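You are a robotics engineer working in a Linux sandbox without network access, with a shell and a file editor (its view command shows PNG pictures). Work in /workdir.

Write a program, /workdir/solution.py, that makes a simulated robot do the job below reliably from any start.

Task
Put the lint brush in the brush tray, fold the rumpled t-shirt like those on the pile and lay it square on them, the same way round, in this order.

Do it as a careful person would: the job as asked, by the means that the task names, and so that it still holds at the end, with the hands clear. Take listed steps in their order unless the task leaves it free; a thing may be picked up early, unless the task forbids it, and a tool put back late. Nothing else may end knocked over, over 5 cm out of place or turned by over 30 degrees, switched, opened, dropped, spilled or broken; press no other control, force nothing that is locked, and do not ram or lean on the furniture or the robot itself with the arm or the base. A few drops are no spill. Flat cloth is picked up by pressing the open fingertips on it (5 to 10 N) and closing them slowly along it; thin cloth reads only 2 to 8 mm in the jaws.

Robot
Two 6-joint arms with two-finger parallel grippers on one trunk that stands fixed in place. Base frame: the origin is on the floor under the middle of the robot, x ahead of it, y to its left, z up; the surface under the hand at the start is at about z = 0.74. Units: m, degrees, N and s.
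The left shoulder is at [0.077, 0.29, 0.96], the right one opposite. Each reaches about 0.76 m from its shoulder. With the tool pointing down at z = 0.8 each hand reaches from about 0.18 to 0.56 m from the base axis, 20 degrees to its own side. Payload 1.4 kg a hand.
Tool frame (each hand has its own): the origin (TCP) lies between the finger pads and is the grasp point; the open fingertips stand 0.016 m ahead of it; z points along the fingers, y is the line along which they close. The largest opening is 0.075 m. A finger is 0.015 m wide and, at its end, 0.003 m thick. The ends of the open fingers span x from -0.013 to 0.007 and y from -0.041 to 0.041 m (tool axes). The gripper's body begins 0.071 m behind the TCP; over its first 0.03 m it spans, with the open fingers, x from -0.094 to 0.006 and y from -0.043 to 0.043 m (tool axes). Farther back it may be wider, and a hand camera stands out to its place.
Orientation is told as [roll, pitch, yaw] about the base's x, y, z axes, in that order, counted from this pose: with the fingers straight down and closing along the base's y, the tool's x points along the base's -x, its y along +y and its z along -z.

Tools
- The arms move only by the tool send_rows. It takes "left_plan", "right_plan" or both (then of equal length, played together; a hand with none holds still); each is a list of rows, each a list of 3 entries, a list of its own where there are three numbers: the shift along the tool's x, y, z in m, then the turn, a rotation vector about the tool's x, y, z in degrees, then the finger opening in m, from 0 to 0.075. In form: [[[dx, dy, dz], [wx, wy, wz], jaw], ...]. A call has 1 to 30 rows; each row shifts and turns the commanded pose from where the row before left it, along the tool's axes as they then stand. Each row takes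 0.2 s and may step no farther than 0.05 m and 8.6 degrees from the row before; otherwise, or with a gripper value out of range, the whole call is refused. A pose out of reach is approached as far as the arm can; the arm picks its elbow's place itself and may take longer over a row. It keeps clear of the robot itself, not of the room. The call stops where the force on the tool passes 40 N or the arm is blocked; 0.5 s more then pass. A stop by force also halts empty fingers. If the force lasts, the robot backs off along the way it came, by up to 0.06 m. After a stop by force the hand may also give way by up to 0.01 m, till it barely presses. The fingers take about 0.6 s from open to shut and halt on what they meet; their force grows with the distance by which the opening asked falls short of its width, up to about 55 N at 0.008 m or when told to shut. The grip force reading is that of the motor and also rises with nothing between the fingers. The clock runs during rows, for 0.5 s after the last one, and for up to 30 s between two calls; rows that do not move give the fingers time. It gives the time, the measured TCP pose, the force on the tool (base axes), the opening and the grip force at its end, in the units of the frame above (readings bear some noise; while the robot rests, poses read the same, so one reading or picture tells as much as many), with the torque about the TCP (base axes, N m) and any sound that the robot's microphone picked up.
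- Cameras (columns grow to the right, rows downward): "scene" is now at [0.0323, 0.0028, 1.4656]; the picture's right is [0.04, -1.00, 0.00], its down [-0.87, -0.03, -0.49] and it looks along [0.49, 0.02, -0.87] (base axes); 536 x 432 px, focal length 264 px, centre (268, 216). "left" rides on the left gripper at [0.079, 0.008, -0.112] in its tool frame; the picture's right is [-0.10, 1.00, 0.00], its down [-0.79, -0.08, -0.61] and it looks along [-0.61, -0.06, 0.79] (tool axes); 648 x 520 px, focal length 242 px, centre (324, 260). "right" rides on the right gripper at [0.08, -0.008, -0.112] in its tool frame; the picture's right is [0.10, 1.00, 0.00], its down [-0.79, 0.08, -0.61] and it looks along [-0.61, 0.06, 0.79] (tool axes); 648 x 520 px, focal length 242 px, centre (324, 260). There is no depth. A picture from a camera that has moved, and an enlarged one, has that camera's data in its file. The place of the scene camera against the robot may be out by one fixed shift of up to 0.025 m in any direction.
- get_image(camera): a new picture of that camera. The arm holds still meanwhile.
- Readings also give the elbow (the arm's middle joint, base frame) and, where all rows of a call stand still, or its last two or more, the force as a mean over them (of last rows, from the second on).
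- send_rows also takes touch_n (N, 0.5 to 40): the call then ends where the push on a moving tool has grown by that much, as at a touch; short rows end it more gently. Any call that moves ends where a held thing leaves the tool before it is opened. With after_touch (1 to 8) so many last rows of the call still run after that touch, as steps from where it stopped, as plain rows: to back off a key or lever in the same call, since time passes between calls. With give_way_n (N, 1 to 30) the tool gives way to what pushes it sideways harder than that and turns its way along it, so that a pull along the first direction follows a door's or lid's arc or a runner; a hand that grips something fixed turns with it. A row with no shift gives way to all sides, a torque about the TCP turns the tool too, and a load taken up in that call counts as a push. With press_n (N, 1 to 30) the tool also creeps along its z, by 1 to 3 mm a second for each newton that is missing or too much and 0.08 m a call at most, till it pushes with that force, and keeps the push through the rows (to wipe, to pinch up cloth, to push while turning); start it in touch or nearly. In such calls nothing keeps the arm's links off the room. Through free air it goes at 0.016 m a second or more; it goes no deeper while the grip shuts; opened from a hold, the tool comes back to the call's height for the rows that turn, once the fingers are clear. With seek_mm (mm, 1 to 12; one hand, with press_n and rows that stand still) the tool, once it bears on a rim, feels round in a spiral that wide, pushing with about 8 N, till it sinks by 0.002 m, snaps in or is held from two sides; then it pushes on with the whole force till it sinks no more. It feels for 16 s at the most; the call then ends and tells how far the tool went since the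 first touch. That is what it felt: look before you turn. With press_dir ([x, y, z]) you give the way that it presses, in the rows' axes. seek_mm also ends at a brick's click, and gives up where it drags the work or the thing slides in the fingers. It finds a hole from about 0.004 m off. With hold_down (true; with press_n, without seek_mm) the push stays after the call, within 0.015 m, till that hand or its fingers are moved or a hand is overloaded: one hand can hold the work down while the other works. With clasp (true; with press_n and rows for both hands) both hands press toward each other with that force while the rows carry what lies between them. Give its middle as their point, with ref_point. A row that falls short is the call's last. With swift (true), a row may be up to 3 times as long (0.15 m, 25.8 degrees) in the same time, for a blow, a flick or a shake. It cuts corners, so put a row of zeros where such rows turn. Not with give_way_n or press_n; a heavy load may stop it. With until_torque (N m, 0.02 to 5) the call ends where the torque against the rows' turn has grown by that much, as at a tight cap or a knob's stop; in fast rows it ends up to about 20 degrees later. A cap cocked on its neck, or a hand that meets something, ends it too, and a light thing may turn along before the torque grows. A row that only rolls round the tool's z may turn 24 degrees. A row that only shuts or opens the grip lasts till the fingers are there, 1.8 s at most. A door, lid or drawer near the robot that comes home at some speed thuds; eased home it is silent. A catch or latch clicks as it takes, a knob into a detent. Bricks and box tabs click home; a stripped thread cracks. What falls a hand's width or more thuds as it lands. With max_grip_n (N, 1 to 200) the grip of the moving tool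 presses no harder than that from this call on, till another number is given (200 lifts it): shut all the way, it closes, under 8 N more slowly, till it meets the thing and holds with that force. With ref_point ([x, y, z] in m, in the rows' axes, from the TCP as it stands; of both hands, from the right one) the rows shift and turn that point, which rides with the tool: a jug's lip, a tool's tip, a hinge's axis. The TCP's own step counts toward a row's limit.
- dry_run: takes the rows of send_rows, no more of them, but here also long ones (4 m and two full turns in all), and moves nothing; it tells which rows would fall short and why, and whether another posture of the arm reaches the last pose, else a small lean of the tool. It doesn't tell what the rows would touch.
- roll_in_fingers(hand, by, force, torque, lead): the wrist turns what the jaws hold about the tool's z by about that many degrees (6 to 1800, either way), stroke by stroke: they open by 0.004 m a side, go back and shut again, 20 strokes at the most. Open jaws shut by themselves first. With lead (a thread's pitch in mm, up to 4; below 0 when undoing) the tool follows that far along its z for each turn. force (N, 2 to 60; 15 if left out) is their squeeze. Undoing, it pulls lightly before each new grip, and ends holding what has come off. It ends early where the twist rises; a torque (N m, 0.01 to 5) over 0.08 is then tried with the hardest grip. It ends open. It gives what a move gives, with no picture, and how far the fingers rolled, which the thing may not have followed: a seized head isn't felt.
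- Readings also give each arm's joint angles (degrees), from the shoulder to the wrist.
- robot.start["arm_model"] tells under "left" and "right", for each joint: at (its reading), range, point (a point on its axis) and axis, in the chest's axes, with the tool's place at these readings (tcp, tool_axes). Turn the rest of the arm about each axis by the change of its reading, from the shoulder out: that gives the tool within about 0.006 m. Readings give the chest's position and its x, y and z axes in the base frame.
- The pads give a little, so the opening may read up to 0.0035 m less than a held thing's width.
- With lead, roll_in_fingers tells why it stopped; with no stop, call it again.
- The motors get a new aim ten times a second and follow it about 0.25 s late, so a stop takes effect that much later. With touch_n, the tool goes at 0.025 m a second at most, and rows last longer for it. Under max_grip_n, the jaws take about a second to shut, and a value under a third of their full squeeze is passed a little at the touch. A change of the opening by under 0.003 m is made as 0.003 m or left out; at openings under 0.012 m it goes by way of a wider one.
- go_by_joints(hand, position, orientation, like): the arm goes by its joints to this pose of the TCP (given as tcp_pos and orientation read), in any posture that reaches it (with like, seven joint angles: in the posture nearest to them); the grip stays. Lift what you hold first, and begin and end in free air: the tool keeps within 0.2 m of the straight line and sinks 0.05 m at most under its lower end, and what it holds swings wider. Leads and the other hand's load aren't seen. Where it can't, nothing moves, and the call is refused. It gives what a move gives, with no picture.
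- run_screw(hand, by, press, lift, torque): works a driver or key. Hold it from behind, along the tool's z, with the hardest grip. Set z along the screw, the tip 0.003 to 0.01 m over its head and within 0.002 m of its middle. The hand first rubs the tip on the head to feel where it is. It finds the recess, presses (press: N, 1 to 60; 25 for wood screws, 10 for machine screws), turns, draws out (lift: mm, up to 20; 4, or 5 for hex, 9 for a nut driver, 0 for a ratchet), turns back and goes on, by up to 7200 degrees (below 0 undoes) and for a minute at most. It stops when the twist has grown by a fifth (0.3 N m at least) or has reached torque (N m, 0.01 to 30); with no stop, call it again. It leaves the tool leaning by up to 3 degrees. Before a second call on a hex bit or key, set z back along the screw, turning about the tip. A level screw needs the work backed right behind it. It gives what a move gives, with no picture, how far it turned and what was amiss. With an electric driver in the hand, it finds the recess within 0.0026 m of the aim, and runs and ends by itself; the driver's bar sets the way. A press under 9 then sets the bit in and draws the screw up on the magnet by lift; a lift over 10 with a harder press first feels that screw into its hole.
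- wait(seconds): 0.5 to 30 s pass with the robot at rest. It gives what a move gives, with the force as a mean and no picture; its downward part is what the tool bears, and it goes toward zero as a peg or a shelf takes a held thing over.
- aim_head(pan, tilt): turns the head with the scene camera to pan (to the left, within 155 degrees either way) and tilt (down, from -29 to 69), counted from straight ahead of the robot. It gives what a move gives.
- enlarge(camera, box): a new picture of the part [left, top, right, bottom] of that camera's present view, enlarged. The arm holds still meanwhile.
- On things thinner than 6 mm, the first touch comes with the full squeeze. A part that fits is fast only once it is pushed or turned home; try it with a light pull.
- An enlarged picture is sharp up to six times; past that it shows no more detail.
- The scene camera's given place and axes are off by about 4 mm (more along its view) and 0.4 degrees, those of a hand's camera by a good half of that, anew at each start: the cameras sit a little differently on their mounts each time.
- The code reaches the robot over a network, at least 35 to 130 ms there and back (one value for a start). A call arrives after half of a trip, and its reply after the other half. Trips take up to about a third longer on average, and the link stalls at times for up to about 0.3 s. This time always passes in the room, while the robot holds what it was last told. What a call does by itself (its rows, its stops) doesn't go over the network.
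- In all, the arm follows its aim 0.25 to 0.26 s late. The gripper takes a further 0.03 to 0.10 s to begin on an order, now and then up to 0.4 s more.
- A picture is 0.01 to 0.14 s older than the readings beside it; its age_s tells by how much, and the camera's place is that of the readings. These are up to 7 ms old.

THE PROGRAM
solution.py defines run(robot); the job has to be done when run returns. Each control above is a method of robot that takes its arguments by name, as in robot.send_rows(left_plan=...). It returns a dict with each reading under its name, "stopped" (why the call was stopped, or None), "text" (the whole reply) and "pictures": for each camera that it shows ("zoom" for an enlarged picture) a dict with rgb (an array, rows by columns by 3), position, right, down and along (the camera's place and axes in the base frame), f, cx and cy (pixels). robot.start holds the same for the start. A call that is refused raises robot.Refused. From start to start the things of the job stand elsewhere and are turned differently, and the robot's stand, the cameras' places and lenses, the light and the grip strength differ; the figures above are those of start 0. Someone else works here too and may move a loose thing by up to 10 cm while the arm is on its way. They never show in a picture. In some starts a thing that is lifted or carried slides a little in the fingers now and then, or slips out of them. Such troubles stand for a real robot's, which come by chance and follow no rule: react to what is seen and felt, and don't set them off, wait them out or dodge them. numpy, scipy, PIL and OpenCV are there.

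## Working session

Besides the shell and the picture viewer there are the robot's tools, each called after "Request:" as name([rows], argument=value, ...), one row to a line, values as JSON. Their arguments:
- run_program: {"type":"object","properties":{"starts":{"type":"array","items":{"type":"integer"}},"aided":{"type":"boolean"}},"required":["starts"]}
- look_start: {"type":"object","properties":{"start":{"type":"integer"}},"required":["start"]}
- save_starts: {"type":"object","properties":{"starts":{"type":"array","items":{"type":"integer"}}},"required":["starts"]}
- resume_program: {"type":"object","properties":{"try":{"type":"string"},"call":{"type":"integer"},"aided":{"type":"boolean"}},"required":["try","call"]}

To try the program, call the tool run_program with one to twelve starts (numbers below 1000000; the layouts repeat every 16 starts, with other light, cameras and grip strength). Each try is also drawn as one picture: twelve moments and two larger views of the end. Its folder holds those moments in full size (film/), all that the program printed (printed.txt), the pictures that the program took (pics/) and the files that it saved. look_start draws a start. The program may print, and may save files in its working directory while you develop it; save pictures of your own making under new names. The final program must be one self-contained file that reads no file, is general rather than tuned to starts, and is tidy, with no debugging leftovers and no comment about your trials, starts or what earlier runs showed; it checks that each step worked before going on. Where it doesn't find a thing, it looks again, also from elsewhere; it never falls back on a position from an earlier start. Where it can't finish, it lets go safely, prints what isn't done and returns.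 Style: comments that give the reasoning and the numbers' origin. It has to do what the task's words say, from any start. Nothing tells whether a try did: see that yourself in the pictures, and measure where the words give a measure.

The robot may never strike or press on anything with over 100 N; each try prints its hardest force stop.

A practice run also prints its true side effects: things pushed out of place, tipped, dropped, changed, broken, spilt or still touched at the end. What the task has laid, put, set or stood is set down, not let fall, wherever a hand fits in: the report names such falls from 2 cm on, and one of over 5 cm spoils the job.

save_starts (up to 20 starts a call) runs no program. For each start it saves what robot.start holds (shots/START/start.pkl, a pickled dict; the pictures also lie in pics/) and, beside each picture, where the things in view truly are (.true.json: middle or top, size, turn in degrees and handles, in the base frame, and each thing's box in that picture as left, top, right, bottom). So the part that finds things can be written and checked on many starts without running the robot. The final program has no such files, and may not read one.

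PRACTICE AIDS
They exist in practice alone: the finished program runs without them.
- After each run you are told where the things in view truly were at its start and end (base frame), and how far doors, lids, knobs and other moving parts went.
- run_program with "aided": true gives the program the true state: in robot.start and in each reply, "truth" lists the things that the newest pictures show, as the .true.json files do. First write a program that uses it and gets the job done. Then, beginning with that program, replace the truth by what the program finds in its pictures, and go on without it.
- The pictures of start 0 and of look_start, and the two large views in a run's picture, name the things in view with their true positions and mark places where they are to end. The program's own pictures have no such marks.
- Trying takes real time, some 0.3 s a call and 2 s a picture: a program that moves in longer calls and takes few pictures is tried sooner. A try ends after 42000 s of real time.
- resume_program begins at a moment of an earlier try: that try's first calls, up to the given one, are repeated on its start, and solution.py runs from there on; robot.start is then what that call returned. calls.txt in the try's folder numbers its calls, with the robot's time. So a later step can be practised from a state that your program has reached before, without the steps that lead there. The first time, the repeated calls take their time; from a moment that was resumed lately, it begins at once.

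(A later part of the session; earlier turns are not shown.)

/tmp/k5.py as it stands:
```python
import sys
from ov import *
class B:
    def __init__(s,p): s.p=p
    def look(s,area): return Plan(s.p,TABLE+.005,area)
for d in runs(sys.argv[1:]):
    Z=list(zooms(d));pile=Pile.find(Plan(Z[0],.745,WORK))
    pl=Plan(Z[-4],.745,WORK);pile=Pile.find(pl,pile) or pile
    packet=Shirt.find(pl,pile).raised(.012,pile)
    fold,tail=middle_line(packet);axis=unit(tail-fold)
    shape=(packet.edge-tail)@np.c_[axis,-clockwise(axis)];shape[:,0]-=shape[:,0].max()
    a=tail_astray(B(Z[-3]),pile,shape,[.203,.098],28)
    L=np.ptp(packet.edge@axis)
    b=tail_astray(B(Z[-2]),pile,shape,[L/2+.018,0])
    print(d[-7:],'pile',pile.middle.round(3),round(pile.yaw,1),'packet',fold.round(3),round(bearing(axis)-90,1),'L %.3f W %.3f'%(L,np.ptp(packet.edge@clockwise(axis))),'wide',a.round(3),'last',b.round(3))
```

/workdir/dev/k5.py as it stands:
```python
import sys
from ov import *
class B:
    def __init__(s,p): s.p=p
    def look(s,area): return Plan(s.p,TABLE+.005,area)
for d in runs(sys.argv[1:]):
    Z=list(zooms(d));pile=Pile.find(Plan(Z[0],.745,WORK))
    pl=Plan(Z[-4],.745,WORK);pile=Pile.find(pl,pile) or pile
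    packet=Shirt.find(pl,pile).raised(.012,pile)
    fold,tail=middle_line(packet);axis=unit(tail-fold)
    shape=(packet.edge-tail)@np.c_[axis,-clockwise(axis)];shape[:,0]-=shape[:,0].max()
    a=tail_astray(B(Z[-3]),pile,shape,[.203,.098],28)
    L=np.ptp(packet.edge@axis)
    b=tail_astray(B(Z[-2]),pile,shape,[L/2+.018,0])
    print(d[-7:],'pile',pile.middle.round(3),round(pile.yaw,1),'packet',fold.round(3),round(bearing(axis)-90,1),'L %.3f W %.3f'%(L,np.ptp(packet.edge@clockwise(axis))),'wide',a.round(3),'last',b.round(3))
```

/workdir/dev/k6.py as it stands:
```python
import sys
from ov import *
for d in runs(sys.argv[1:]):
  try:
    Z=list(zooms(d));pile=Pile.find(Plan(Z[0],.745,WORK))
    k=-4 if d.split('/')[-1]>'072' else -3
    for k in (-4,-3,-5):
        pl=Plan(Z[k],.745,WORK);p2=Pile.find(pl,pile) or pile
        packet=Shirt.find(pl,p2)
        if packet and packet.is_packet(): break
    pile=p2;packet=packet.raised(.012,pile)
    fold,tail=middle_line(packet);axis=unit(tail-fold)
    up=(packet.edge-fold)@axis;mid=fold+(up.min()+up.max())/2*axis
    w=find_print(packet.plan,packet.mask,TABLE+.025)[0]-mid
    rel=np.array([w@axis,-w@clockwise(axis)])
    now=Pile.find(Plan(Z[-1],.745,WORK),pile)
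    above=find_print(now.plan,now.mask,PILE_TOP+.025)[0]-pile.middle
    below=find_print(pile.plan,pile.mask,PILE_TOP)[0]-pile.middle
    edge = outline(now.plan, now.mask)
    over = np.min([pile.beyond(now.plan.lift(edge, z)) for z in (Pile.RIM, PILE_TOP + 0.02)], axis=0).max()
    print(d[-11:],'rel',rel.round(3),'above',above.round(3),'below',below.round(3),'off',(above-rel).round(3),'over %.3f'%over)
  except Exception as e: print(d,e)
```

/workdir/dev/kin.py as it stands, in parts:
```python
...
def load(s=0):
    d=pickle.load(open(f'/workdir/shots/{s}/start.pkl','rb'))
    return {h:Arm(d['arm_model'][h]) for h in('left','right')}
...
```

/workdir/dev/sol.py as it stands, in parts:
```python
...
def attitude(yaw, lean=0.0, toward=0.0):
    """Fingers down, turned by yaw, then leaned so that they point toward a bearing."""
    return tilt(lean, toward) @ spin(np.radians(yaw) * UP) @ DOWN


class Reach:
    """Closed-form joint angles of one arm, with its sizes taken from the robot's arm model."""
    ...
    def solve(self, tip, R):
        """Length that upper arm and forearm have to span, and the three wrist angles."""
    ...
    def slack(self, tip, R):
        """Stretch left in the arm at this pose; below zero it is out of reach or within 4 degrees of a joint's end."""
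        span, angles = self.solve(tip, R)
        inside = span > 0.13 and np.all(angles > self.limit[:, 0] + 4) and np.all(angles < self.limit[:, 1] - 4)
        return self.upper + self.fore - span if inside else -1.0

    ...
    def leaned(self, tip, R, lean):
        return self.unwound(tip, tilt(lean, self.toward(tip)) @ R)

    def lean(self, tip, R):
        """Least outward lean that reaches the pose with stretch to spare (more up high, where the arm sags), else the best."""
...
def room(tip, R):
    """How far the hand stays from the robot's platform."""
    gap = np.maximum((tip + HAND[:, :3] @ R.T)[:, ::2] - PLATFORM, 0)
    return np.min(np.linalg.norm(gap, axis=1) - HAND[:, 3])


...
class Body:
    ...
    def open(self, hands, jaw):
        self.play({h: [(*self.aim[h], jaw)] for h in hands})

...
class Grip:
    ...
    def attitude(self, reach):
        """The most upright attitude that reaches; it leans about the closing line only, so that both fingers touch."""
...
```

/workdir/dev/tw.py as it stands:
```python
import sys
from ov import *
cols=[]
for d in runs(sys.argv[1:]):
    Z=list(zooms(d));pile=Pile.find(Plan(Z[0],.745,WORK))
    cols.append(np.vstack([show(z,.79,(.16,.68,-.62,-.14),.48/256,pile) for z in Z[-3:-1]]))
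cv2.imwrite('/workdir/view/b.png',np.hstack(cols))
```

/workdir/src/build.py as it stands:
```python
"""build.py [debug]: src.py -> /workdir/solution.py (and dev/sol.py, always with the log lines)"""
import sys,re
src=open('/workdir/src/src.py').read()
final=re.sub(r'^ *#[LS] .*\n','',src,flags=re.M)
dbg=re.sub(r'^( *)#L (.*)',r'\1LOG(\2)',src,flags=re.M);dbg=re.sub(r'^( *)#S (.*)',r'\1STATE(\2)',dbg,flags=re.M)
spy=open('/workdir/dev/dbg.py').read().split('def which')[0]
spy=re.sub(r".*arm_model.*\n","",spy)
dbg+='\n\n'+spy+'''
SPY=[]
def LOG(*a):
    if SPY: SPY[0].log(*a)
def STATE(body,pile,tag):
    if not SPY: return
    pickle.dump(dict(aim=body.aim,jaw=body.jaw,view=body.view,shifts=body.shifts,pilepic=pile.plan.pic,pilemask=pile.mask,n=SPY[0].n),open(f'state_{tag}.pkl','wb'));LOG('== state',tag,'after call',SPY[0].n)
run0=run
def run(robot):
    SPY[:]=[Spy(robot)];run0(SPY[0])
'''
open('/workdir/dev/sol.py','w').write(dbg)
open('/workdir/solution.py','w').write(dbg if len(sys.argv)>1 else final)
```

Request:
run_program(starts=[66,67,68,69,70,71])

```text
start 66: the program ran to its end; ended at 359 s after 204 calls; force stops 0; side effects: none; picture: runs/073_start66/film.png
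truly, at the start (base frame, m): lint brush middle [0.332, 0.304, 0.752], turned -35.0 degrees; brush tray top [0.738, -0.373, 0.744], turned -80.0 degrees; cleanroom t-shirt middle [0.451, -0.041, 0.754], its own corners (two of the hem, then the upper outer ends) [[0.212, 0.164, 0.742], [0.201, -0.19, 0.764], [0.577, -0.237, 0.743], [0.594, 0.231, 0.747]], the middle of its top edge [0.597, -0.049, 0.77], 44% lying open; folded cleanroom t-shirt middle [0.367, -0.396, 0.769], turned -89.0 degrees; folded cleanroom t-shirt middle [0.385, -0.403, 0.749], turned -91.0 degrees
truly, at the end (base frame, m): lint brush middle [0.737, -0.374, 0.756], turned -82.0 degrees; brush tray top [0.737, -0.373, 0.744], turned -80.0 degrees; cleanroom t-shirt middle [0.371, -0.405, 0.791], its own corners (two of the hem, then the upper outer ends) [[0.471, -0.355, 0.787], [0.475, -0.481, 0.79], [0.397, -0.433, 0.784], [0.43, -0.438, 0.8]], the middle of its top edge [0.562, -0.403, 0.766], 29% lying open; folded cleanroom t-shirt middle [0.367, -0.396, 0.769], turned -89.0 degrees; folded cleanroom t-shirt middle [0.385, -0.403, 0.749], turned -91.0 degrees
Stopped: the t-shirt doesn't lie square: it passes the pile's edges by 2.5 cm and its middle is 2.6 cm off. Not done: lay it square on the pile.

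start 67: the program ran to its end; ended at 336 s after 202 calls; force stops 0; side effects: none; picture: runs/073_start67/film.png
truly, at the start (base frame, m): lint brush middle [0.41, 0.292, 0.752], turned 5.0 degrees; cleanroom t-shirt middle [0.451, -0.041, 0.754], its own corners (two of the hem, then the upper outer ends) [[0.212, 0.164, 0.742], [0.201, -0.19, 0.764], [0.577, -0.237, 0.743], [0.594, 0.231, 0.747]], the middle of its top edge [0.597, -0.049, 0.77], 44% lying open; folded cleanroom t-shirt middle [0.367, -0.396, 0.769], turned -89.0 degrees; folded cleanroom t-shirt middle [0.385, -0.403, 0.749], turned -91.0 degrees
truly, at the end (base frame, m): lint brush middle [0.692, -0.35, 0.756], turned -92.0 degrees; brush tray top [0.685, -0.365, 0.744], turned -86.0 degrees; cleanroom t-shirt middle [0.345, -0.4, 0.793], its own corners (two of the hem, then the upper outer ends) [[0.443, -0.342, 0.784], [0.46, -0.454, 0.789], [0.317, -0.451, 0.784], [0.419, -0.439, 0.8]], the middle of its top edge [0.525, -0.402, 0.781], 27% lying open; folded cleanroom t-shirt middle [0.366, -0.396, 0.769], turned -89.0 degrees; folded cleanroom t-shirt middle [0.385, -0.403, 0.749], turned -91.0 degrees
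The t-shirt lies on the pile: it passes the pile's edges by 0.7 cm and its middle is 0.6 cm off.

start 68: the program ran to its end; ended at 374 s after 215 calls; force stops 0; side effects: none; picture: runs/073_start68/film.png
truly, at the start (base frame, m): lint brush middle [0.328, 0.245, 0.752], turned -20.0 degrees; brush tray top [0.735, -0.345, 0.744], turned -103.0 degrees; cleanroom t-shirt middle [0.451, -0.041, 0.754], its own corners (two of the hem, then the upper outer ends) [[0.212, 0.164, 0.742], [0.201, -0.19, 0.764], [0.577, -0.237, 0.743], [0.594, 0.231, 0.747]], the middle of its top edge [0.597, -0.049, 0.77], 44% lying open; folded cleanroom t-shirt middle [0.367, -0.396, 0.769], turned -89.0 degrees; folded cleanroom t-shirt middle [0.385, -0.403, 0.749], turned -91.0 degrees
truly, at the end (base frame, m): lint brush middle [0.732, -0.331, 0.756], turned -95.0 degrees; brush tray top [0.712, -0.347, 0.744], turned -94.0 degrees; cleanroom t-shirt middle [0.359, -0.395, 0.793], its own corners (two of the hem, then the upper outer ends) [[0.467, -0.314, 0.786], [0.458, -0.437, 0.79], [0.387, -0.427, 0.788], [0.424, -0.421, 0.798]], the middle of its top edge [0.538, -0.401, 0.781], 29% lying open; folded cleanroom t-shirt middle [0.367, -0.396, 0.769], turned -89.0 degrees; folded cleanroom t-shirt middle [0.385, -0.403, 0.749], turned -91.0 degrees
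Trying again: the fingers don't hold the brush's handle.
The t-shirt lies on the pile: it passes the pile's edges by 1.4 cm and its middle is 0.4 cm off.

start 69: the program ran to its end; ended at 363 s after 201 calls; force stops 0; side effects: none; picture: runs/073_start69/film.png
truly, at the start (base frame, m): lint brush middle [0.399, 0.276, 0.752], turned 18.0 degrees; cleanroom t-shirt middle [0.451, -0.041, 0.754], its own corners (two of the hem, then the upper outer ends) [[0.212, 0.164, 0.742], [0.201, -0.19, 0.764], [0.577, -0.237, 0.743], [0.594, 0.231, 0.747]], the middle of its top edge [0.597, -0.049, 0.77], 44% lying open; folded cleanroom t-shirt middle [0.367, -0.396, 0.769], turned -89.0 degrees; folded cleanroom t-shirt middle [0.385, -0.403, 0.749], turned -91.0 degrees
truly, at the end (base frame, m): lint brush middle [0.743, -0.31, 0.756], turned -74.0 degrees; brush tray top [0.744, -0.308, 0.744], turned -75.0 degrees; cleanroom t-shirt middle [0.348, -0.394, 0.793], its own corners (two of the hem, then the upper outer ends) [[0.466, -0.344, 0.785], [0.447, -0.485, 0.795], [0.342, -0.399, 0.79], [0.433, -0.435, 0.805]], the middle of its top edge [0.538, -0.403, 0.781], 27% lying open; folded cleanroom t-shirt middle [0.367, -0.396, 0.769], turned -89.0 degrees; folded cleanroom t-shirt middle [0.385, -0.403, 0.749], turned -91.0 degrees
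The t-shirt lies on the pile: it passes the pile's edges by 0.2 cm and its middle is 0.5 cm off.

start 70: the program ran to its end; ended at 346 s after 203 calls; force stops 0; side effects: none; picture: runs/073_start70/film.png
truly, at the start (base frame, m): lint brush middle [0.502, 0.333, 0.752], turned 4.0 degrees; brush tray top [0.71, -0.353, 0.744], turned -71.0 degrees; cleanroom t-shirt middle [0.451, -0.041, 0.754], its own corners (two of the hem, then the upper outer ends) [[0.212, 0.164, 0.742], [0.201, -0.19, 0.764], [0.577, -0.237, 0.743], [0.594, 0.231, 0.747]], the middle of its top edge [0.597, -0.049, 0.77], 44% lying open; folded cleanroom t-shirt middle [0.366, -0.396, 0.769], turned -89.0 degrees; folded cleanroom t-shirt middle [0.384, -0.403, 0.749], turned -92.0 degrees
truly, at the end (base frame, m): lint brush middle [0.723, -0.354, 0.756], turned -65.0 degrees; brush tray top [0.71, -0.353, 0.744], turned -71.0 degrees; cleanroom t-shirt middle [0.354, -0.402, 0.792], its own corners (two of the hem, then the upper outer ends) [[0.458, -0.323, 0.785], [0.455, -0.476, 0.795], [0.364, -0.43, 0.793], [0.437, -0.439, 0.806]], the middle of its top edge [0.547, -0.408, 0.781], 29% lying open; folded cleanroom t-shirt middle [0.366, -0.396, 0.769], turned -89.0 degrees; folded cleanroom t-shirt middle [0.384, -0.403, 0.749], turned -92.0 degrees
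The t-shirt lies on the pile: it passes the pile's edges by 1.1 cm and its middle is 0.9 cm off.

start 71: the program ran to its end; ended at 366 s after 203 calls; force stops 0; side effects: none; picture: runs/073_start71/film.png
truly, at the start (base frame, m): lint brush middle [0.441, 0.303, 0.752], turned -21.0 degrees; cleanroom t-shirt middle [0.451, -0.041, 0.754], its own corners (two of the hem, then the upper outer ends) [[0.212, 0.164, 0.742], [0.201, -0.19, 0.764], [0.577, -0.237, 0.743], [0.594, 0.231, 0.747]], the middle of its top edge [0.597, -0.049, 0.77], 44% lying open; folded cleanroom t-shirt middle [0.367, -0.396, 0.769], turned -89.0 degrees; folded cleanroom t-shirt middle [0.385, -0.403, 0.749], turned -91.0 degrees; brush tray middle [0.677, -0.358, 0.752], turned -80.0 degrees
truly, at the end (base frame, m): lint brush middle [0.677, -0.342, 0.756], turned -87.0 degrees; brush tray top [0.677, -0.358, 0.744], turned -80.0 degrees; cleanroom t-shirt middle [0.341, -0.392, 0.792], its own corners (two of the hem, then the upper outer ends) [[0.452, -0.343, 0.785], [0.426, -0.466, 0.789], [0.339, -0.421, 0.784], [0.414, -0.438, 0.81]], the middle of its top edge [0.529, -0.396, 0.781], 29% lying open; folded cleanroom t-shirt middle [0.367, -0.396, 0.769], turned -89.0 degrees; folded cleanroom t-shirt middle [0.385, -0.403, 0.749], turned -91.0 degrees
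The t-shirt lies on the pile: it passes the pile's edges by 0.7 cm and its middle is 1.0 cm off.
```

```bash
cd /workdir/dev; python3 ov.py '073*'; python3 tw.py '073*'; python3 k5.py '073*'; python3 k6.py '073*'
```

```text
start66 pile [ 0.361 -0.397] 0.6 packet [ 0.393 -0.05 ] 2.2 L 0.382 W 0.301 wide [ 0.032 -0.012] last [ 0.004 -0.033]
start67 pile [ 0.376 -0.394] 0.4 packet [ 0.398 -0.051] 5.5 L 0.362 W 0.296 wide [ 0.008 -0.003] last [ 0.012 -0.006]
start68 pile [ 0.367 -0.394] 0.4 packet [ 0.423 -0.024] 3.1 L 0.356 W 0.319 wide [ 0.016 -0.021] last [ 0.012 -0.021]
start69 pile [ 0.362 -0.395] 0.4 packet [ 0.397 -0.047] 5.2 L 0.372 W 0.283 wide [ 0.016 -0.003] last [ 0.008 -0.027]
start70 pile [ 0.37  -0.398] 0.4 packet [ 0.407 -0.048] 5.2 L 0.378 W 0.291 wide [0.016 0.   ] last [ 0.    -0.012]
start71 pile [ 0.363 -0.389] 0.6 packet [ 0.371 -0.069] 5.7 L 0.387 W 0.287 wide [ 0.016 -0.018] last [ 0.    -0.009]
073_start66 rel [0.016 0.012] above [0.042 0.007] below [-0.003  0.002] off [ 0.026 -0.005] over 0.025
073_start67 rel [0.006 0.008] above [0.   0.01] below [-0.005  0.002] off [-0.006  0.002] over 0.007
073_start68 rel [0.023 0.001] above [0.027 0.003] below [-0.004  0.001] off [0.004 0.002] over 0.014
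073_start69 rel [0.003 0.001] above [0.008 0.006] below [-0.005  0.001] off [0.005 0.005] over 0.002
073_start70 rel [ 0.007 -0.003] above [ 0.016 -0.006] below [-0.004  0.002] off [ 0.009 -0.002] over 0.011
073_start71 rel [0.009 0.009] above [-0.     0.019] below [-0.005  0.001] off [-0.009  0.01 ] over 0.007
```

View /workdir/view/a.png

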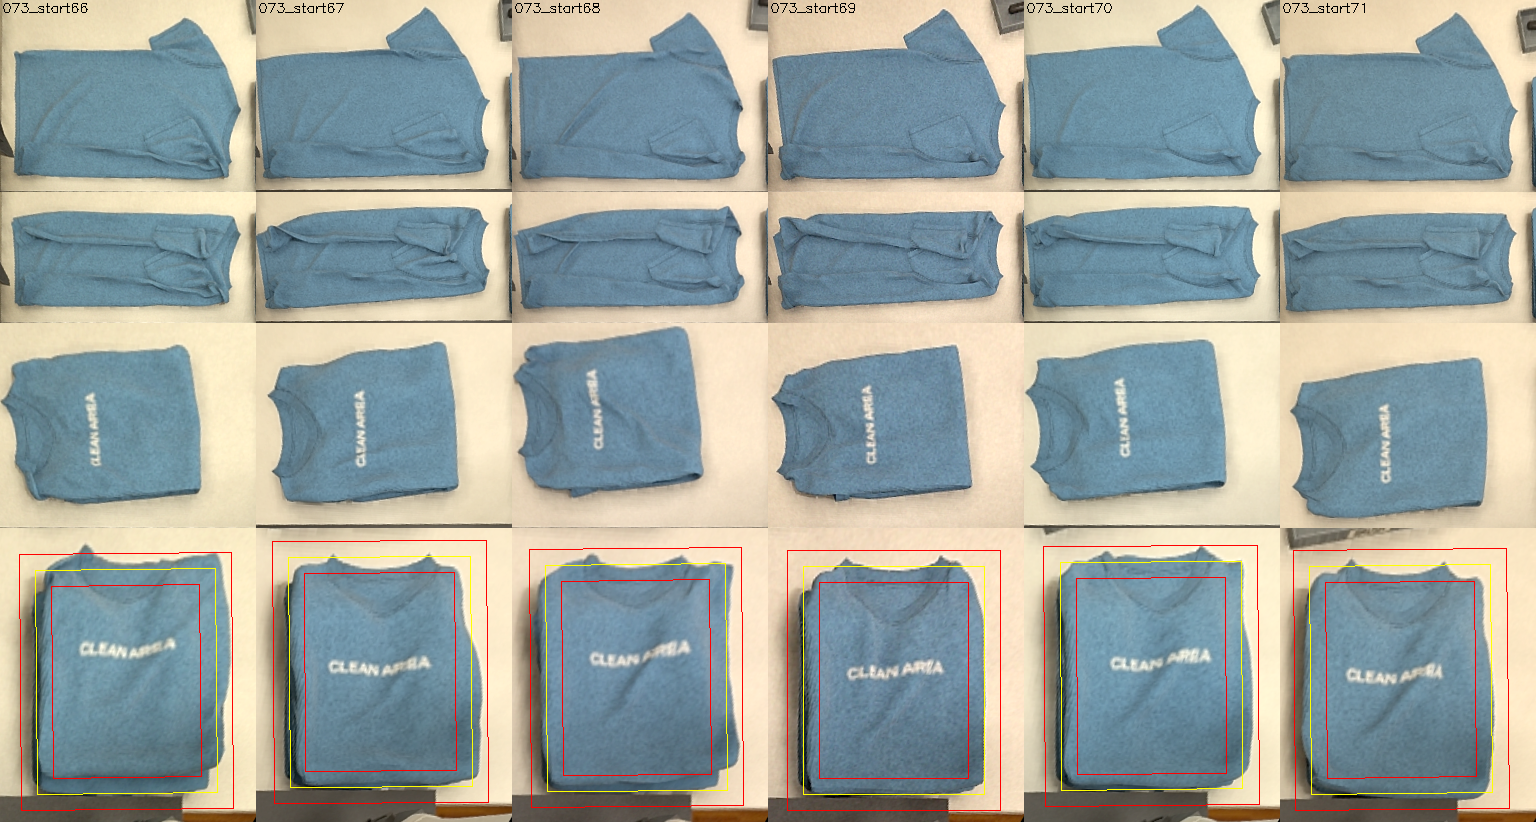

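View /workdir/view/b.png

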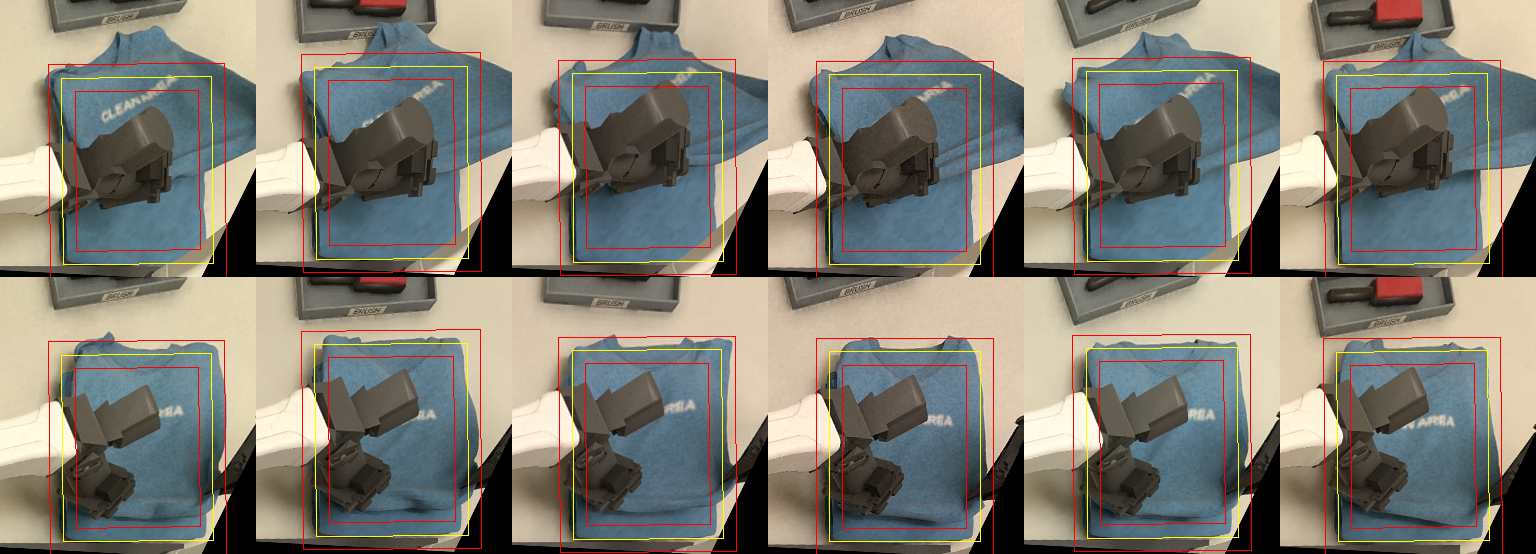

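```bash
cd /workdir; tail -22 runs/073_start66/calls.txt | cut -c1-220; ls runs/073_start66 runs/073_start66/film; ls runs/073_start66/pics | tail; tail -32 runs/072_start61/log.txt | cut -c1-260; cat dev/res2.py
```

```text
183 329.1 s send_rows
184 330.1 s send_rows
185 332.7 s send_rows
186 335.7 s send_rows
187 337.1 s send_rows
188 337.2 s enlarge
189 338.5 s send_rows
190 340.7 s send_rows
191 341.5 s send_rows
192 342.4 s send_rows
193 342.5 s enlarge
194 343.6 s send_rows
195 344.4 s send_rows
196 345.3 s send_rows
197 346.3 s send_rows
198 347.9 s send_rows
199 350.4 s send_rows
200 353.6 s send_rows
201 353.7 s enlarge
202 355.4 s send_rows
203 357.2 s send_rows
204 359.1 s send_rows
runs/073_start66:
calls.txt
film
film.png
pics
printed.txt
solution.py

runs/073_start66/film:
00_0s.png
01_13s.png
02_41s.png
03_59s.png
04_82s.png
05_108s.png
06_136s.png
07_161s.png
08_203s.png
09_243s.png
10_310s.png
11_359s.png
198_left.json
198_left.png
209_right.json
209_right.png
223_zoom.json
223_zoom.png
228_zoom.json
228_zoom.png
237_zoom.json
237_zoom.png
      r [0.224, -0.512, 0.8288] [0.5, -0.8, -31.7] F [2.3, -2.2, -0.3] w 0.0048 g 30.1
#196 send_rows {'left_plan': 1} t=337.7 real=3058
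      l [0.2266, -0.293, 0.8224] [17.8, -42.0, -145.8] F [6.3, -11.9, 0.6] w 0.0067 g 47.2
#197 send_rows {'left_plan': 2, 'right_plan': 2} t=338.7 real=3077
      l [0.2262, -0.2952, 0.8187] [18.7, -42.4, -146.6] F [2.8, -4.9, 2.4] w 0.0066 g 47.0
      r [0.2248, -0.5135, 0.8187] [0.2, -1.6, -31.6] F [2.4, -2.4, 2.1] w 0.0048 g 30.1
#198 send_rows {'left_plan': 8, 'right_plan': 8} t=341.7 real=3128
      l [0.2299, -0.2373, 0.8762] [13.8, -41.4, -143.8] F [2.8, -5.8, -1.4] w 0.0246 g 0.1
      r [0.2094, -0.5245, 0.8999] [0.8, 0.2, -31.9] F [0.5, 0.8, -2.8] w 0.0246 g 0.0
#199 send_rows {'left_plan': 9, 'right_plan': 9} t=344.4 real=3130
      l [0.2957, -0.08, 0.9666] [6.1, -17.0, -81.2] F [1.5, -2.5, -2.0] w 0.0246 g 0.0
      r [0.246, -0.5438, 0.9887] [0.4, -0.8, -29.9] F [-3.7, 3.8, -1.5] w 0.0246 g 0.1
#200 send_rows {'left_plan': 13, 'right_plan': 13} t=347.6 real=3132
      l [0.1979, 0.3299, 1.0256] [-0.4, -15.2, 0.5] F [4.2, -2.7, 3.6] w 0.075 g 0.0
      r [0.1781, -0.4863, 1.0145] [0.1, -10.7, -49.9] F [5.0, -3.4, 3.8] w 0.0748 g 0.0
== state done after call 200
#201 enlarge {'camera': 'scene', 'box': [100, 136, 472, 318]} t=None real=3132
Traceback (most recent call last):
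  File "solution.py", line 1453, in run
    check_stack(body, pile)
    ~~~~~~~~~~~^^^^^^^^^^^^
  File "solution.py", line 1437, in check_stack
    raise Trouble("the t-shirt doesn't lie square: " + measures)
<run_path>.Trouble: the t-shirt doesn't lie square: it passes the pile's edges by 1.3 cm and its print is 2.6 cm off

#202 send_rows {'left_plan': 1, 'right_plan': 1} t=349.4 real=3134
      l [0.1978, 0.3301, 1.0256] [-0.4, -15.1, 0.5] F [1.2, -0.4, 1.5] w 0.0449 g 0.0
      r [0.177, -0.4847, 1.0139] [0.1, -10.3, -49.9] F [1.6, -1.8, 2.0] w 0.0449 g 0.1
#203 send_rows {'left_plan': 6} t=351.2 real=3135
      l [0.1976, 0.3315, 1.0272] [-0.5, -15.0, 0.5] F [3.2, -1.9, 3.1] w 0.0749 g 0.1
#204 send_rows {'right_plan': 6} t=353.0 real=3136
      r [0.1798, -0.4843, 1.0114] [0.0, -10.6, -50.0] F [3.7, -2.1, 3.3] w 0.0748 g 0.1
"""res2.py run : debug solution that resumes the tow after both grips, with a picture after each move"""
import sys,os,re
os.system('python3 /workdir/src/build.py debug')
run=sys.argv[1];t=open(f'/workdir/runs/{run}/log.txt').read()
m=list(re.finditer(r'^pair \[(.*?)\] \[(.*?)\] (\S+) (\S+) (.*)',t,re.M))[-1]
print('call',re.findall(r'^#(\d+)',t[:m.start()],re.M)[-1])
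v=lambda s:[float(q) for q in s.split()]
ap=v(re.search(r'^at pile \[(.*)\]',t,re.M)[1])
k=len(re.findall(r'#\d+ enlarge',t.split('== state packet')[0]))
open('/workdir/solution.py','a').write(f'''
def run(robot):
    global error_at_pile
    from numpy import array
    import glob
    SPY[:]=[Spy(robot)];r=SPY[0];r.start['arm_model']=pickle.load(open('/workdir/shots/0/start.pkl','rb'))['arm_model']
    d=pickle.load(open('/workdir/runs/{run}/state_packet.pkl','rb'))
    body=Body(r);body.jaw={{h:0 for h in HANDS}};body.view=d['view'];body.shifts=d['shifts']
    body.aim={{h:(body.aim[h][0]+.003*UP,body.aim[h][1]) for h in HANDS}}
    body.aim['left']=body.aim['left'][0],attitude(-55,48,-105)
    d=pickle.load(open('/workdir/runs/{run}/state_done.pkl','rb'))
    plan=Plan(d['pilepic'],.745,WORK);pile=Pile(plan,d['pilemask'])
    error_at_pile=lambda *a:array({ap})
    def init(s,body,*a,**k):
        s.body=body;s.middle=(array({v(m[1])})+array({v(m[2])}))/2;s.span={m[3]};s.skew={m[4]};s.error={m[5]};s.lead={{h:np.zeros(3) for h in HANDS}}
    Pair.__init__=init;mv=Pair.move
    def move(s,stops,step,exact=False):
        if exact: return mv(s,stops,step,exact)
        for q in stops:
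            mv(s,[q],step)
            if q[0][1]<-.3: body.look()
    stack(body,Shirt.find(plan,pile),pile)
    try: check_stack(body,pile)
    except Trouble as t: print(t)
''')
```

View /workdir/runs/073_start66/film.png

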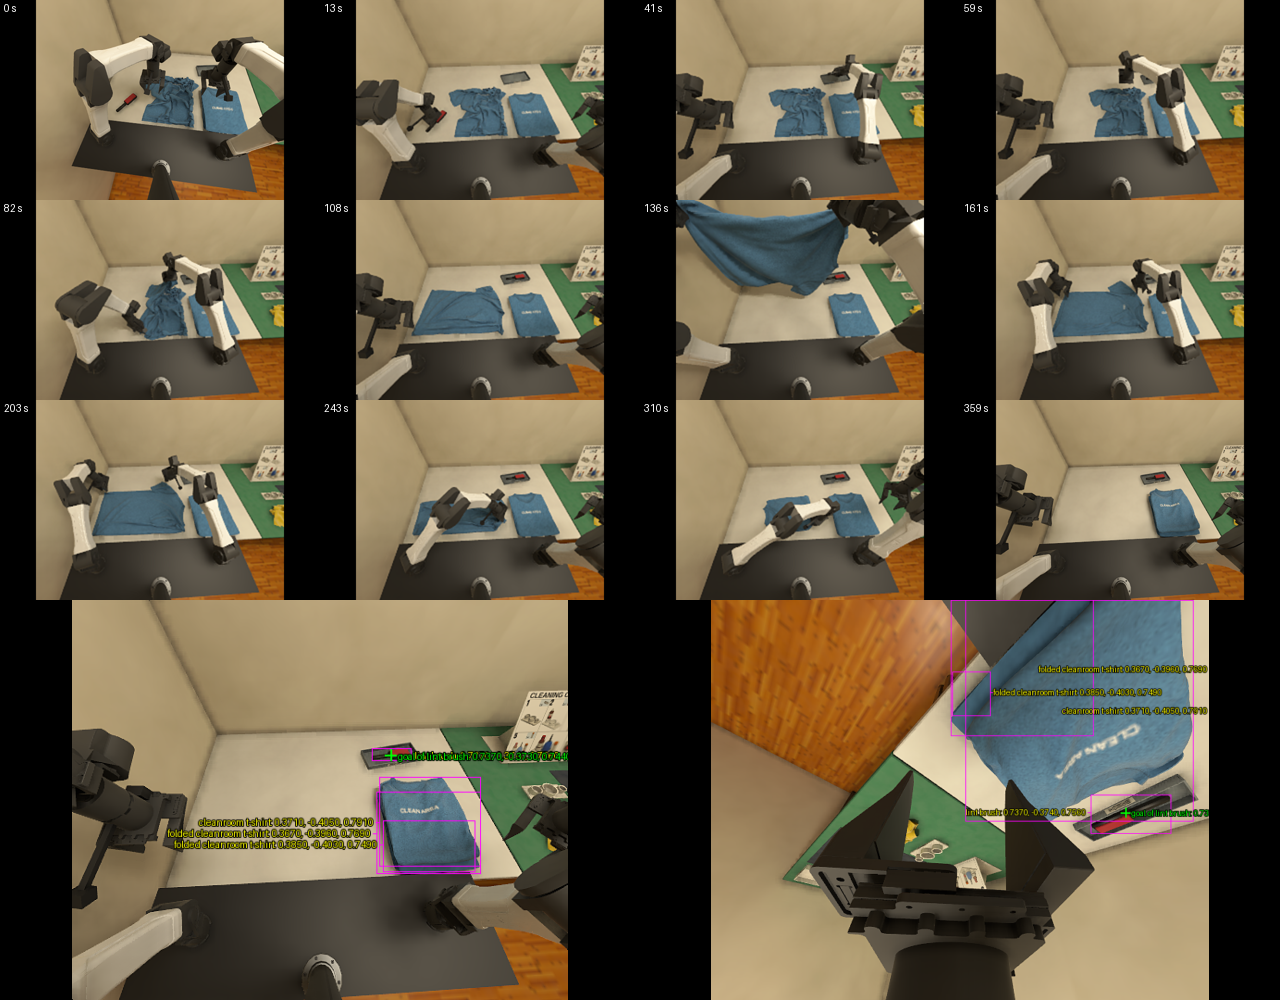

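```bash
cd /workdir/dev; cp ../solution.py ../src/final_073.py; cat > k8.py <<'E'
import pickle
from sol import *
s=pickle.load(open('/workdir/shots/0/start.pkl','rb'))
r=Reach(s['arm_model']['left'],s['chest position']);print(r.limit)
for att in [(-136,36,-135),(-136,44,-140),(-136,50,-140),(-140,46,-150),(-145,46,-150),(-145,52,-145),(-150,50,-155),(-136,44,-155),(-130,44,-160)]:
  for p in [(.21,-.29,.792),(.19,-.29,.792),(.19,-.31,.792)]:
    p=np.array(p);R=attitude(*att);l=r.lean(p,R);R2=r.leaned(p,R,l)
    print(att,p,'lean',l,'slack %.3f'%r.slack(p,R2),r.solve(p,R2)[1].round(0),'room %.3f'%room(p,R2),R2[:,2].round(2),'dip %.0f'%np.degrees(np.arcsin(R2[2,1])))
E
python3 k8.py; for r in ../runs/072*; do echo $r; grep -A14 "^astray" $r/log.txt | grep -E "^astray|^ +[lr] " | cut -c1-120; grep "^pair" $r/log.txt | tail -1 | cut -c1-220; grep "^packet\|^at pile" $r/log.txt; done; cat > ../solution.py <<'E'
def run(robot):
    for k,v in robot.start.items():
        if 'tcp' in k or 'orient' in k or 'force' in k or 'width' in k: print(k,v)
E
```

```text
[[ -88.   88.]
 [   2.  178.]
 [-118.  118.]]
(-136, 36, -135) [ 0.21  -0.29   0.792] lean 9 slack 0.016 [43. 57. 61.] room -0.000 [-0.39 -0.53 -0.75] dip 8
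(-136, 36, -135) [ 0.19  -0.29   0.792] lean 9 slack 0.024 [39. 57. 59.] room -0.007 [-0.39 -0.54 -0.75] dip 8
(-136, 36, -135) [ 0.19  -0.31   0.792] lean 12 slack 0.018 [37. 57. 58.] room -0.009 [-0.38 -0.57 -0.72] dip 11
(-136, 44, -140) [ 0.21  -0.29   0.792] lean 9 slack 0.012 [45. 47. 63.] room 0.013 [-0.51 -0.55 -0.66] dip 5
(-136, 44, -140) [ 0.19  -0.29   0.792] lean 9 slack 0.022 [39. 47. 60.] room -0.000 [-0.51 -0.55 -0.66] dip 5
(-136, 44, -140) [ 0.19  -0.31   0.792] lean 12 slack 0.016 [37. 47. 59.] room -0.003 [-0.5  -0.59 -0.64] dip 8
(-136, 50, -140) [ 0.21  -0.29   0.792] lean 9 slack 0.018 [38. 41. 62.] room 0.020 [-0.56 -0.59 -0.58] dip 5
(-136, 50, -140) [ 0.19  -0.29   0.792] lean 6 slack 0.017 [40. 42. 60.] room 0.007 [-0.57 -0.56 -0.6 ] dip 2
(-136, 50, -140) [ 0.19  -0.31   0.792] lean 12 slack 0.022 [30. 41. 58.] room 0.002 [-0.56 -0.62 -0.55] dip 7
(-140, 46, -150) [ 0.21  -0.29   0.792] lean 18 slack 0.015 [43. 41. 71.] room 0.015 [-0.57 -0.56 -0.6 ] dip 9
(-140, 46, -150) [ 0.19  -0.29   0.792] lean 15 slack 0.013 [45. 42. 69.] room 0.003 [-0.59 -0.53 -0.61] dip 6
(-140, 46, -150) [ 0.19  -0.31   0.792] lean 21 slack 0.018 [35. 41. 67.] room -0.003 [-0.57 -0.59 -0.57] dip 12
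(-145, 46, -150) [ 0.21  -0.29   0.792] lean 18 slack 0.019 [41. 41. 76.] room 0.011 [-0.57 -0.56 -0.6 ] dip 13
(-145, 46, -150) [ 0.19  -0.29   0.792] lean 15 slack 0.017 [43. 42. 73.] room -0.001 [-0.59 -0.53 -0.61] dip 10
(-145, 46, -150) [ 0.19  -0.31   0.792] lean 21 slack 0.022 [33. 41. 72.] room -0.007 [-0.57 -0.59 -0.57] dip 16
(-145, 52, -145) [ 0.21  -0.29   0.792] lean 12 slack 0.017 [41. 37. 74.] room 0.019 [-0.62 -0.57 -0.54] dip 11
(-145, 52, -145) [ 0.19  -0.29   0.792] lean 9 slack 0.017 [42. 38. 71.] room 0.005 [-0.63 -0.54 -0.56] dip 8
(-145, 52, -145) [ 0.19  -0.31   0.792] lean 15 slack 0.021 [32. 37. 69.] room -0.001 [-0.61 -0.6  -0.52] dip 14
(-150, 50, -155) [ 0.21  -0.29   0.792] lean 24 slack 0.022 [39. 35. 85.] room 0.014 [-0.63 -0.57 -0.53] dip 19
(-150, 50, -155) [ 0.19  -0.29   0.792] lean 21 slack 0.022 [40. 36. 82.] room -0.000 [-0.65 -0.54 -0.54] dip 16
(-150, 50, -155) [ 0.19  -0.31   0.792] lean 24 slack 0.015 [38. 35. 81.] room -0.003 [-0.64 -0.56 -0.52] dip 19
(-136, 44, -155) [ 0.21  -0.29   0.792] lean 24 slack 0.017 [41. 42. 69.] room 0.015 [-0.56 -0.57 -0.6 ] dip 9
(-136, 44, -155) [ 0.19  -0.29   0.792] lean 21 slack 0.015 [44. 42. 67.] room 0.003 [-0.58 -0.54 -0.62] dip 6
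(-136, 44, -155) [ 0.19  -0.31   0.792] lean 27 slack 0.020 [33. 42. 65.] room -0.002 [-0.57 -0.6  -0.57] dip 11
(-130, 44, -160) [ 0.21  -0.29   0.792] lean 30 slack 0.017 [40. 41. 65.] room 0.018 [-0.57 -0.58 -0.59] dip 6
(-130, 44, -160) [ 0.19  -0.29   0.792] lean 27 slack 0.015 [42. 41. 63.] room 0.006 [-0.58 -0.55 -0.6 ] dip 3
(-130, 44, -160) [ 0.19  -0.31   0.792] lean 33 slack 0.020 [32. 40. 61.] room 0.001 [-0.57 -0.61 -0.55] dip 9
../runs/072_start60
astray -0.03899999999999999 [ 0.22876644 -0.39341406] 0.0040000000000000036
      l [0.2265, -0.3169, 0.8318] [21.7, -41.8, -146.6] F [-2.0, 10.8, 1.7] w 0.0061 g 43.2
      r [0.2488, -0.487, 0.8307] [0.3, 0.1, -31.4] F [3.3, -2.6, -0.9] w 0.006 g 34.4
      l [0.2202, -0.3201, 0.8304] [22.2, -41.8, -146.9] F [4.5, -8.1, 4.6] w 0.0061 g 42.8
      l [0.2195, -0.3206, 0.8293] [22.5, -41.9, -147.1] F [6.0, -8.1, 6.8] w 0.0061 g 42.7
      l [0.2194, -0.3205, 0.8294] [22.5, -41.9, -147.1] F [6.0, -8.5, 5.9] w 0.0061 g 43.1
      r [0.2493, -0.4879, 0.8268] [0.1, -0.6, -31.4] F [3.6, -1.3, 1.7] w 0.006 g 34.1
      l [0.2139, -0.3141, 0.8262] [24.2, -42.6, -149.2] F [3.9, -8.2, 1.6] w 0.0253 g 1.0
      r [0.2369, -0.5018, 0.8285] [0.1, -0.6, -31.9] F [-1.7, 3.5, -1.2] w 0.025 g 0.1
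pair [ 0.32949134 -0.08586899] [ 0.53666338 -0.05904493] 0.20088344492784355 0.0027362967918594635 {'left': array([-0.01783676, -0.02538544]), 'right': array([-0.00650354, -0.00388195])}
at pile [-0.00167487  0.00818993] 0.009325687900615392
packet 8.1 wide 0.28482260131835935 0.2848226218108978 up -0.03984180115065214 0.3250276180228961 aside 0.00452166009705291
../runs/072_start61
astray -0.005999999999999998 [ 0.23566756 -0.39232779] -0.004
      l [0.2325, -0.2924, 0.8333] [16.5, -41.7, -144.4] F [-6.5, 16.7, 0.0] w 0.0066 g 46.4
      r [0.2256, -0.5142, 0.8325] [0.5, -0.7, -31.6] F [3.9, -1.8, 0.7] w 0.0048 g 30.4
      l [0.227, -0.2939, 0.8228] [16.9, -41.8, -145.1] F [4.3, -6.4, 0.8] w 0.0066 g 46.7
      r [0.224, -0.512, 0.8288] [0.5, -0.8, -31.7] F [2.3, -2.2, -0.3] w 0.0048 g 30.1
      l [0.2266, -0.293, 0.8224] [17.8, -42.0, -145.8] F [6.3, -11.9, 0.6] w 0.0067 g 47.2
      l [0.2262, -0.2952, 0.8187] [18.7, -42.4, -146.6] F [2.8, -4.9, 2.4] w 0.0066 g 47.0
      r [0.2248, -0.5135, 0.8187] [0.2, -1.6, -31.6] F [2.4, -2.4, 2.1] w 0.0048 g 30.1
      l [0.2299, -0.2373, 0.8762] [13.8, -41.4, -143.8] F [2.8, -5.8, -1.4] w 0.0246 g 0.1
      r [0.2094, -0.5245, 0.8999] [0.8, 0.2, -31.9] F [0.5, 0.8, -2.8] w 0.0246 g 0.0
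pair [ 0.28115355 -0.09079284] [ 0.49890936 -0.07590652] 0.21026403737186802 4.928946790503871e-05 {'left': array([-0.0125488, -0.0082742]), 'right': array([-0.00557163,  0.00489263])}
at pile [-0.01401402 -0.00998023] 0.006764885429492633
packet 3.9 wide 0.2938529968261719 0.2965021165876456 up -0.03957311536978058 0.33994674276776127 aside 0.004295707969590294
../runs/072_start62
astray -0.015 [ 0.22867257 -0.38544403] 0.0040000000000000036
      l [0.238, -0.2704, 0.8187] [10.7, -38.8, -140.9] F [8.4, -14.0, -1.1] w 0.0059 g 31.4
      r [0.2188, -0.5138, 0.8292] [0.7, 0.1, -31.9] F [2.7, -1.7, -0.8] w 0.0045 g 30.6
      l [0.2354, -0.269, 0.8187] [10.7, -38.7, -140.8] F [8.7, -15.3, -1.8] w 0.0059 g 31.8
      l [0.2351, -0.2689, 0.8189] [10.6, -38.7, -140.8] F [0.7, 0.4, -2.4] w 0.0059 g 31.4
      l [0.2339, -0.2702, 0.8117] [11.2, -38.9, -141.3] F [0.1, 1.5, -0.6] w 0.0059 g 31.8
      r [0.2185, -0.5143, 0.8184] [0.4, -0.7, -31.9] F [0.5, 0.0, 1.5] w 0.0045 g 30.7
      l [0.2423, -0.2242, 0.8949] [12.6, -39.3, -142.4] F [5.4, -12.3, 0.9] w 0.0249 g 0.1
      r [0.2064, -0.5287, 0.9007] [0.6, 0.2, -32.0] F [1.0, 0.2, -2.3] w 0.0246 g 0.0
pair [ 0.27337574 -0.09234455] [ 0.50869245 -0.07865768] 0.22768083183311966 0.003978964184572915 {'left': array([ 0.00361157, -0.00128387]), 'right': array([-0.00737843, -0.00697774])}
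at pile [-0.01566611 -0.01279128] 0.007236359202039325
packet 4.3 wide 0.306271728515625 0.30830440018261274 up -0.04130962034101065 0.33399951881316775 aside 0.00288171089031428
../runs/072_start63
astray -0.0029999999999999957 [ 0.21323583 -0.39341241] 0.0
      l [0.2267, -0.2792, 0.8283] [12.1, -39.8, -142.4] F [-5.8, 15.2, 0.5] w 0.007 g 32.0
      r [0.2186, -0.4992, 0.8289] [0.4, -0.5, -31.9] F [4.2, -1.7, 0.7] w 0.0061 g 33.0
      l [0.2251, -0.2797, 0.8264] [11.9, -39.7, -142.4] F [0.2, 1.9, 1.8] w 0.007 g 31.9
      l [0.225, -0.2818, 0.8159] [12.7, -39.9, -143.0] F [-3.0, 7.8, 2.8] w 0.007 g 32.3
      r [0.2194, -0.5012, 0.8185] [0.2, -1.3, -31.9] F [0.3, 0.2, 3.9] w 0.0061 g 33.7
      l [0.2315, -0.232, 0.8751] [9.5, -39.1, -141.3] F [2.8, -7.0, -2.6] w 0.025 g 0.0
      r [0.2028, -0.5099, 0.9012] [0.8, 0.6, -32.6] F [-0.2, 2.6, -2.9] w 0.0252 g 0.0
      l [0.2945, -0.0804, 0.9701] [6.7, -16.2, -81.6] F [-0.6, 1.6, -1.9] w 0.025 g 0.1
      r [0.2466, -0.5369, 0.9838] [0.5, -0.2, -30.2] F [-4.8, 4.6, -4.2] w 0.0252 g 0.1
pair [ 0.26419143 -0.09667932] [ 0.48845581 -0.0828647 ] 0.21665094341563434 0.00416067440042229 {'left': array([ 0.00413909, -0.00110019]), 'right': array([ 0.00494386, -0.00266948])}
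at pile [0.0057315  0.00215187] 0.012616572450344716
packet 4.6 wide 0.30149298095703125 0.3020672753227012 up -0.036651094128917636 0.3378253113784404 aside 0.0008448115686834345
../runs/072_start64
astray -0.033 [ 0.23613066 -0.38947229] 0.008
      l [0.2245, -0.2911, 0.8222] [14.5, -40.6, -143.2] F [4.7, -5.8, -0.9] w 0.0069 g 29.5
      r [0.2297, -0.4934, 0.831] [0.3, -0.1, -31.7] F [3.2, -2.7, 0.1] w 0.0058 g 31.9
      l [0.2213, -0.2905, 0.8194] [14.6, -40.5, -143.2] F [6.2, -11.9, 0.0] w 0.0069 g 30.2
      r [0.2288, -0.4919, 0.8287] [0.3, 0.0, -31.6] F [2.6, -2.6, -0.6] w 0.0058 g 32.1
      l [0.2169, -0.2894, 0.8205] [14.1, -40.4, -142.9] F [8.1, -16.4, -2.0] w 0.0069 g 30.2
      l [0.2164, -0.2911, 0.8147] [14.9, -40.7, -143.4] F [3.4, -5.2, 1.6] w 0.0069 g 29.8
      r [0.2291, -0.4925, 0.8181] [0.1, -0.6, -31.7] F [0.3, -0.4, 3.0] w 0.0058 g 31.9
      l [0.2187, -0.2401, 0.8806] [10.6, -40.1, -141.2] F [-1.8, -0.2, -2.9] w 0.0249 g 0.0
      r [0.216, -0.5057, 0.9015] [0.4, 0.5, -32.3] F [-0.8, 2.4, -2.9] w 0.0248 g 0.0
pair [ 0.3073448  -0.08057926] [ 0.52783929 -0.06742758] 0.212648207138156 0.01025452577851836 {'left': array([-0.01662385, -0.01334558]), 'right': array([-0.01537382, -0.00469903])}
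at pile [-0.01376591  0.00436537] 0.013638121387538093
packet 6.1 wide 0.288314453125 0.28947659631348016 up -0.04345656594816853 0.3207437107004518 aside 0.001450524837261996
../runs/072_start65
astray 0.0 [ 0.22280441 -0.38668091] 0.008
      l [0.2259, -0.2808, 0.8248] [10.0, -38.6, -140.3] F [-4.8, 12.6, 0.8] w 0.0052 g 30.7
      r [0.2168, -0.4955, 0.8314] [0.3, -0.4, -31.6] F [3.4, -2.3, -1.6] w 0.006 g 33.9
      l [0.222, -0.2772, 0.8128] [8.9, -38.4, -139.8] F [6.6, -11.2, -0.5] w 0.0052 g 30.8
      r [0.2153, -0.494, 0.8287] [0.3, -0.5, -31.5] F [3.0, -2.3, -1.5] w 0.006 g 33.4
      l [0.2227, -0.2805, 0.8287] [9.6, -38.6, -140.2] F [-4.4, 11.0, -0.7] w 0.0052 g 30.6
      l [0.2219, -0.2811, 0.8191] [9.9, -38.7, -140.4] F [5.3, -10.3, 1.6] w 0.0052 g 31.2
      r [0.2163, -0.496, 0.8181] [0.0, -1.3, -31.5] F [0.6, 0.5, 1.9] w 0.006 g 33.6
      l [0.2287, -0.2384, 0.8958] [11.5, -39.2, -141.8] F [3.1, -6.7, 0.8] w 0.0252 g 0.0
      r [0.1987, -0.5069, 0.901] [0.5, 0.3, -32.2] F [1.3, -0.7, -2.9] w 0.0252 g 0.1
pair [ 0.28533399 -0.09330109] [ 0.49366966 -0.07361027] 0.2012251008181546 -0.00404196185656689 {'left': array([-0.00375796,  0.00065028]), 'right': array([-0.00525694, -0.00480467])}
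at pile [-0.01083672 -0.0051266 ] 0.009096656476321591
packet 4.3 wide 0.2752688293457031 0.2784566616533909 up -0.03523319637290691 0.3296387723797156 aside 0.0018436941690918402
```

Request:
resume_program(try="073_start66", call=197)

```text
start 66: the program ran to its end; ended at 346 s after 0 calls; force stops 0; side effects: clean tee is still touched; picture: runs/074_start66/film.png
truly, at the start (base frame, m): lint brush middle [0.332, 0.304, 0.752], turned -35.0 degrees; brush tray top [0.738, -0.373, 0.744], turned -80.0 degrees; cleanroom t-shirt middle [0.451, -0.041, 0.754], its own corners (two of the hem, then the upper outer ends) [[0.212, 0.164, 0.742], [0.201, -0.19, 0.764], [0.577, -0.237, 0.743], [0.594, 0.231, 0.747]], the middle of its top edge [0.597, -0.049, 0.77], 44% lying open; folded cleanroom t-shirt middle [0.367, -0.396, 0.769], turned -89.0 degrees; folded cleanroom t-shirt middle [0.385, -0.403, 0.749], turned -91.0 degrees
truly, at the end (base frame, m): lint brush middle [0.737, -0.374, 0.756], turned -82.0 degrees; brush tray top [0.737, -0.373, 0.744], turned -80.0 degrees; cleanroom t-shirt middle [0.372, -0.407, 0.792], its own corners (two of the hem, then the upper outer ends) [[0.471, -0.355, 0.787], [0.476, -0.482, 0.791], [0.398, -0.433, 0.784], [0.432, -0.438, 0.801]], the middle of its top edge [0.562, -0.404, 0.767], 28% lying open; folded cleanroom t-shirt middle [0.367, -0.396, 0.769], turned -89.0 degrees; folded cleanroom t-shirt middle [0.385, -0.403, 0.749], turned -91.0 degrees
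left_tcp_pos [0.2202, -0.3044, 0.824]
left_orientation [18.3, -40.0, -145.1]
left_wrist_force [5.0, -7.2, 5.3]
left_width 0.006
left_gripper_force 34.6
right_tcp_pos [0.2639, -0.5045, 0.8158]
right_orientation [0.0, -1.6, -31.0]
right_wrist_force [-1.3, -0.3, 4.0]
right_width 0.0056
right_gripper_force 34.2
```

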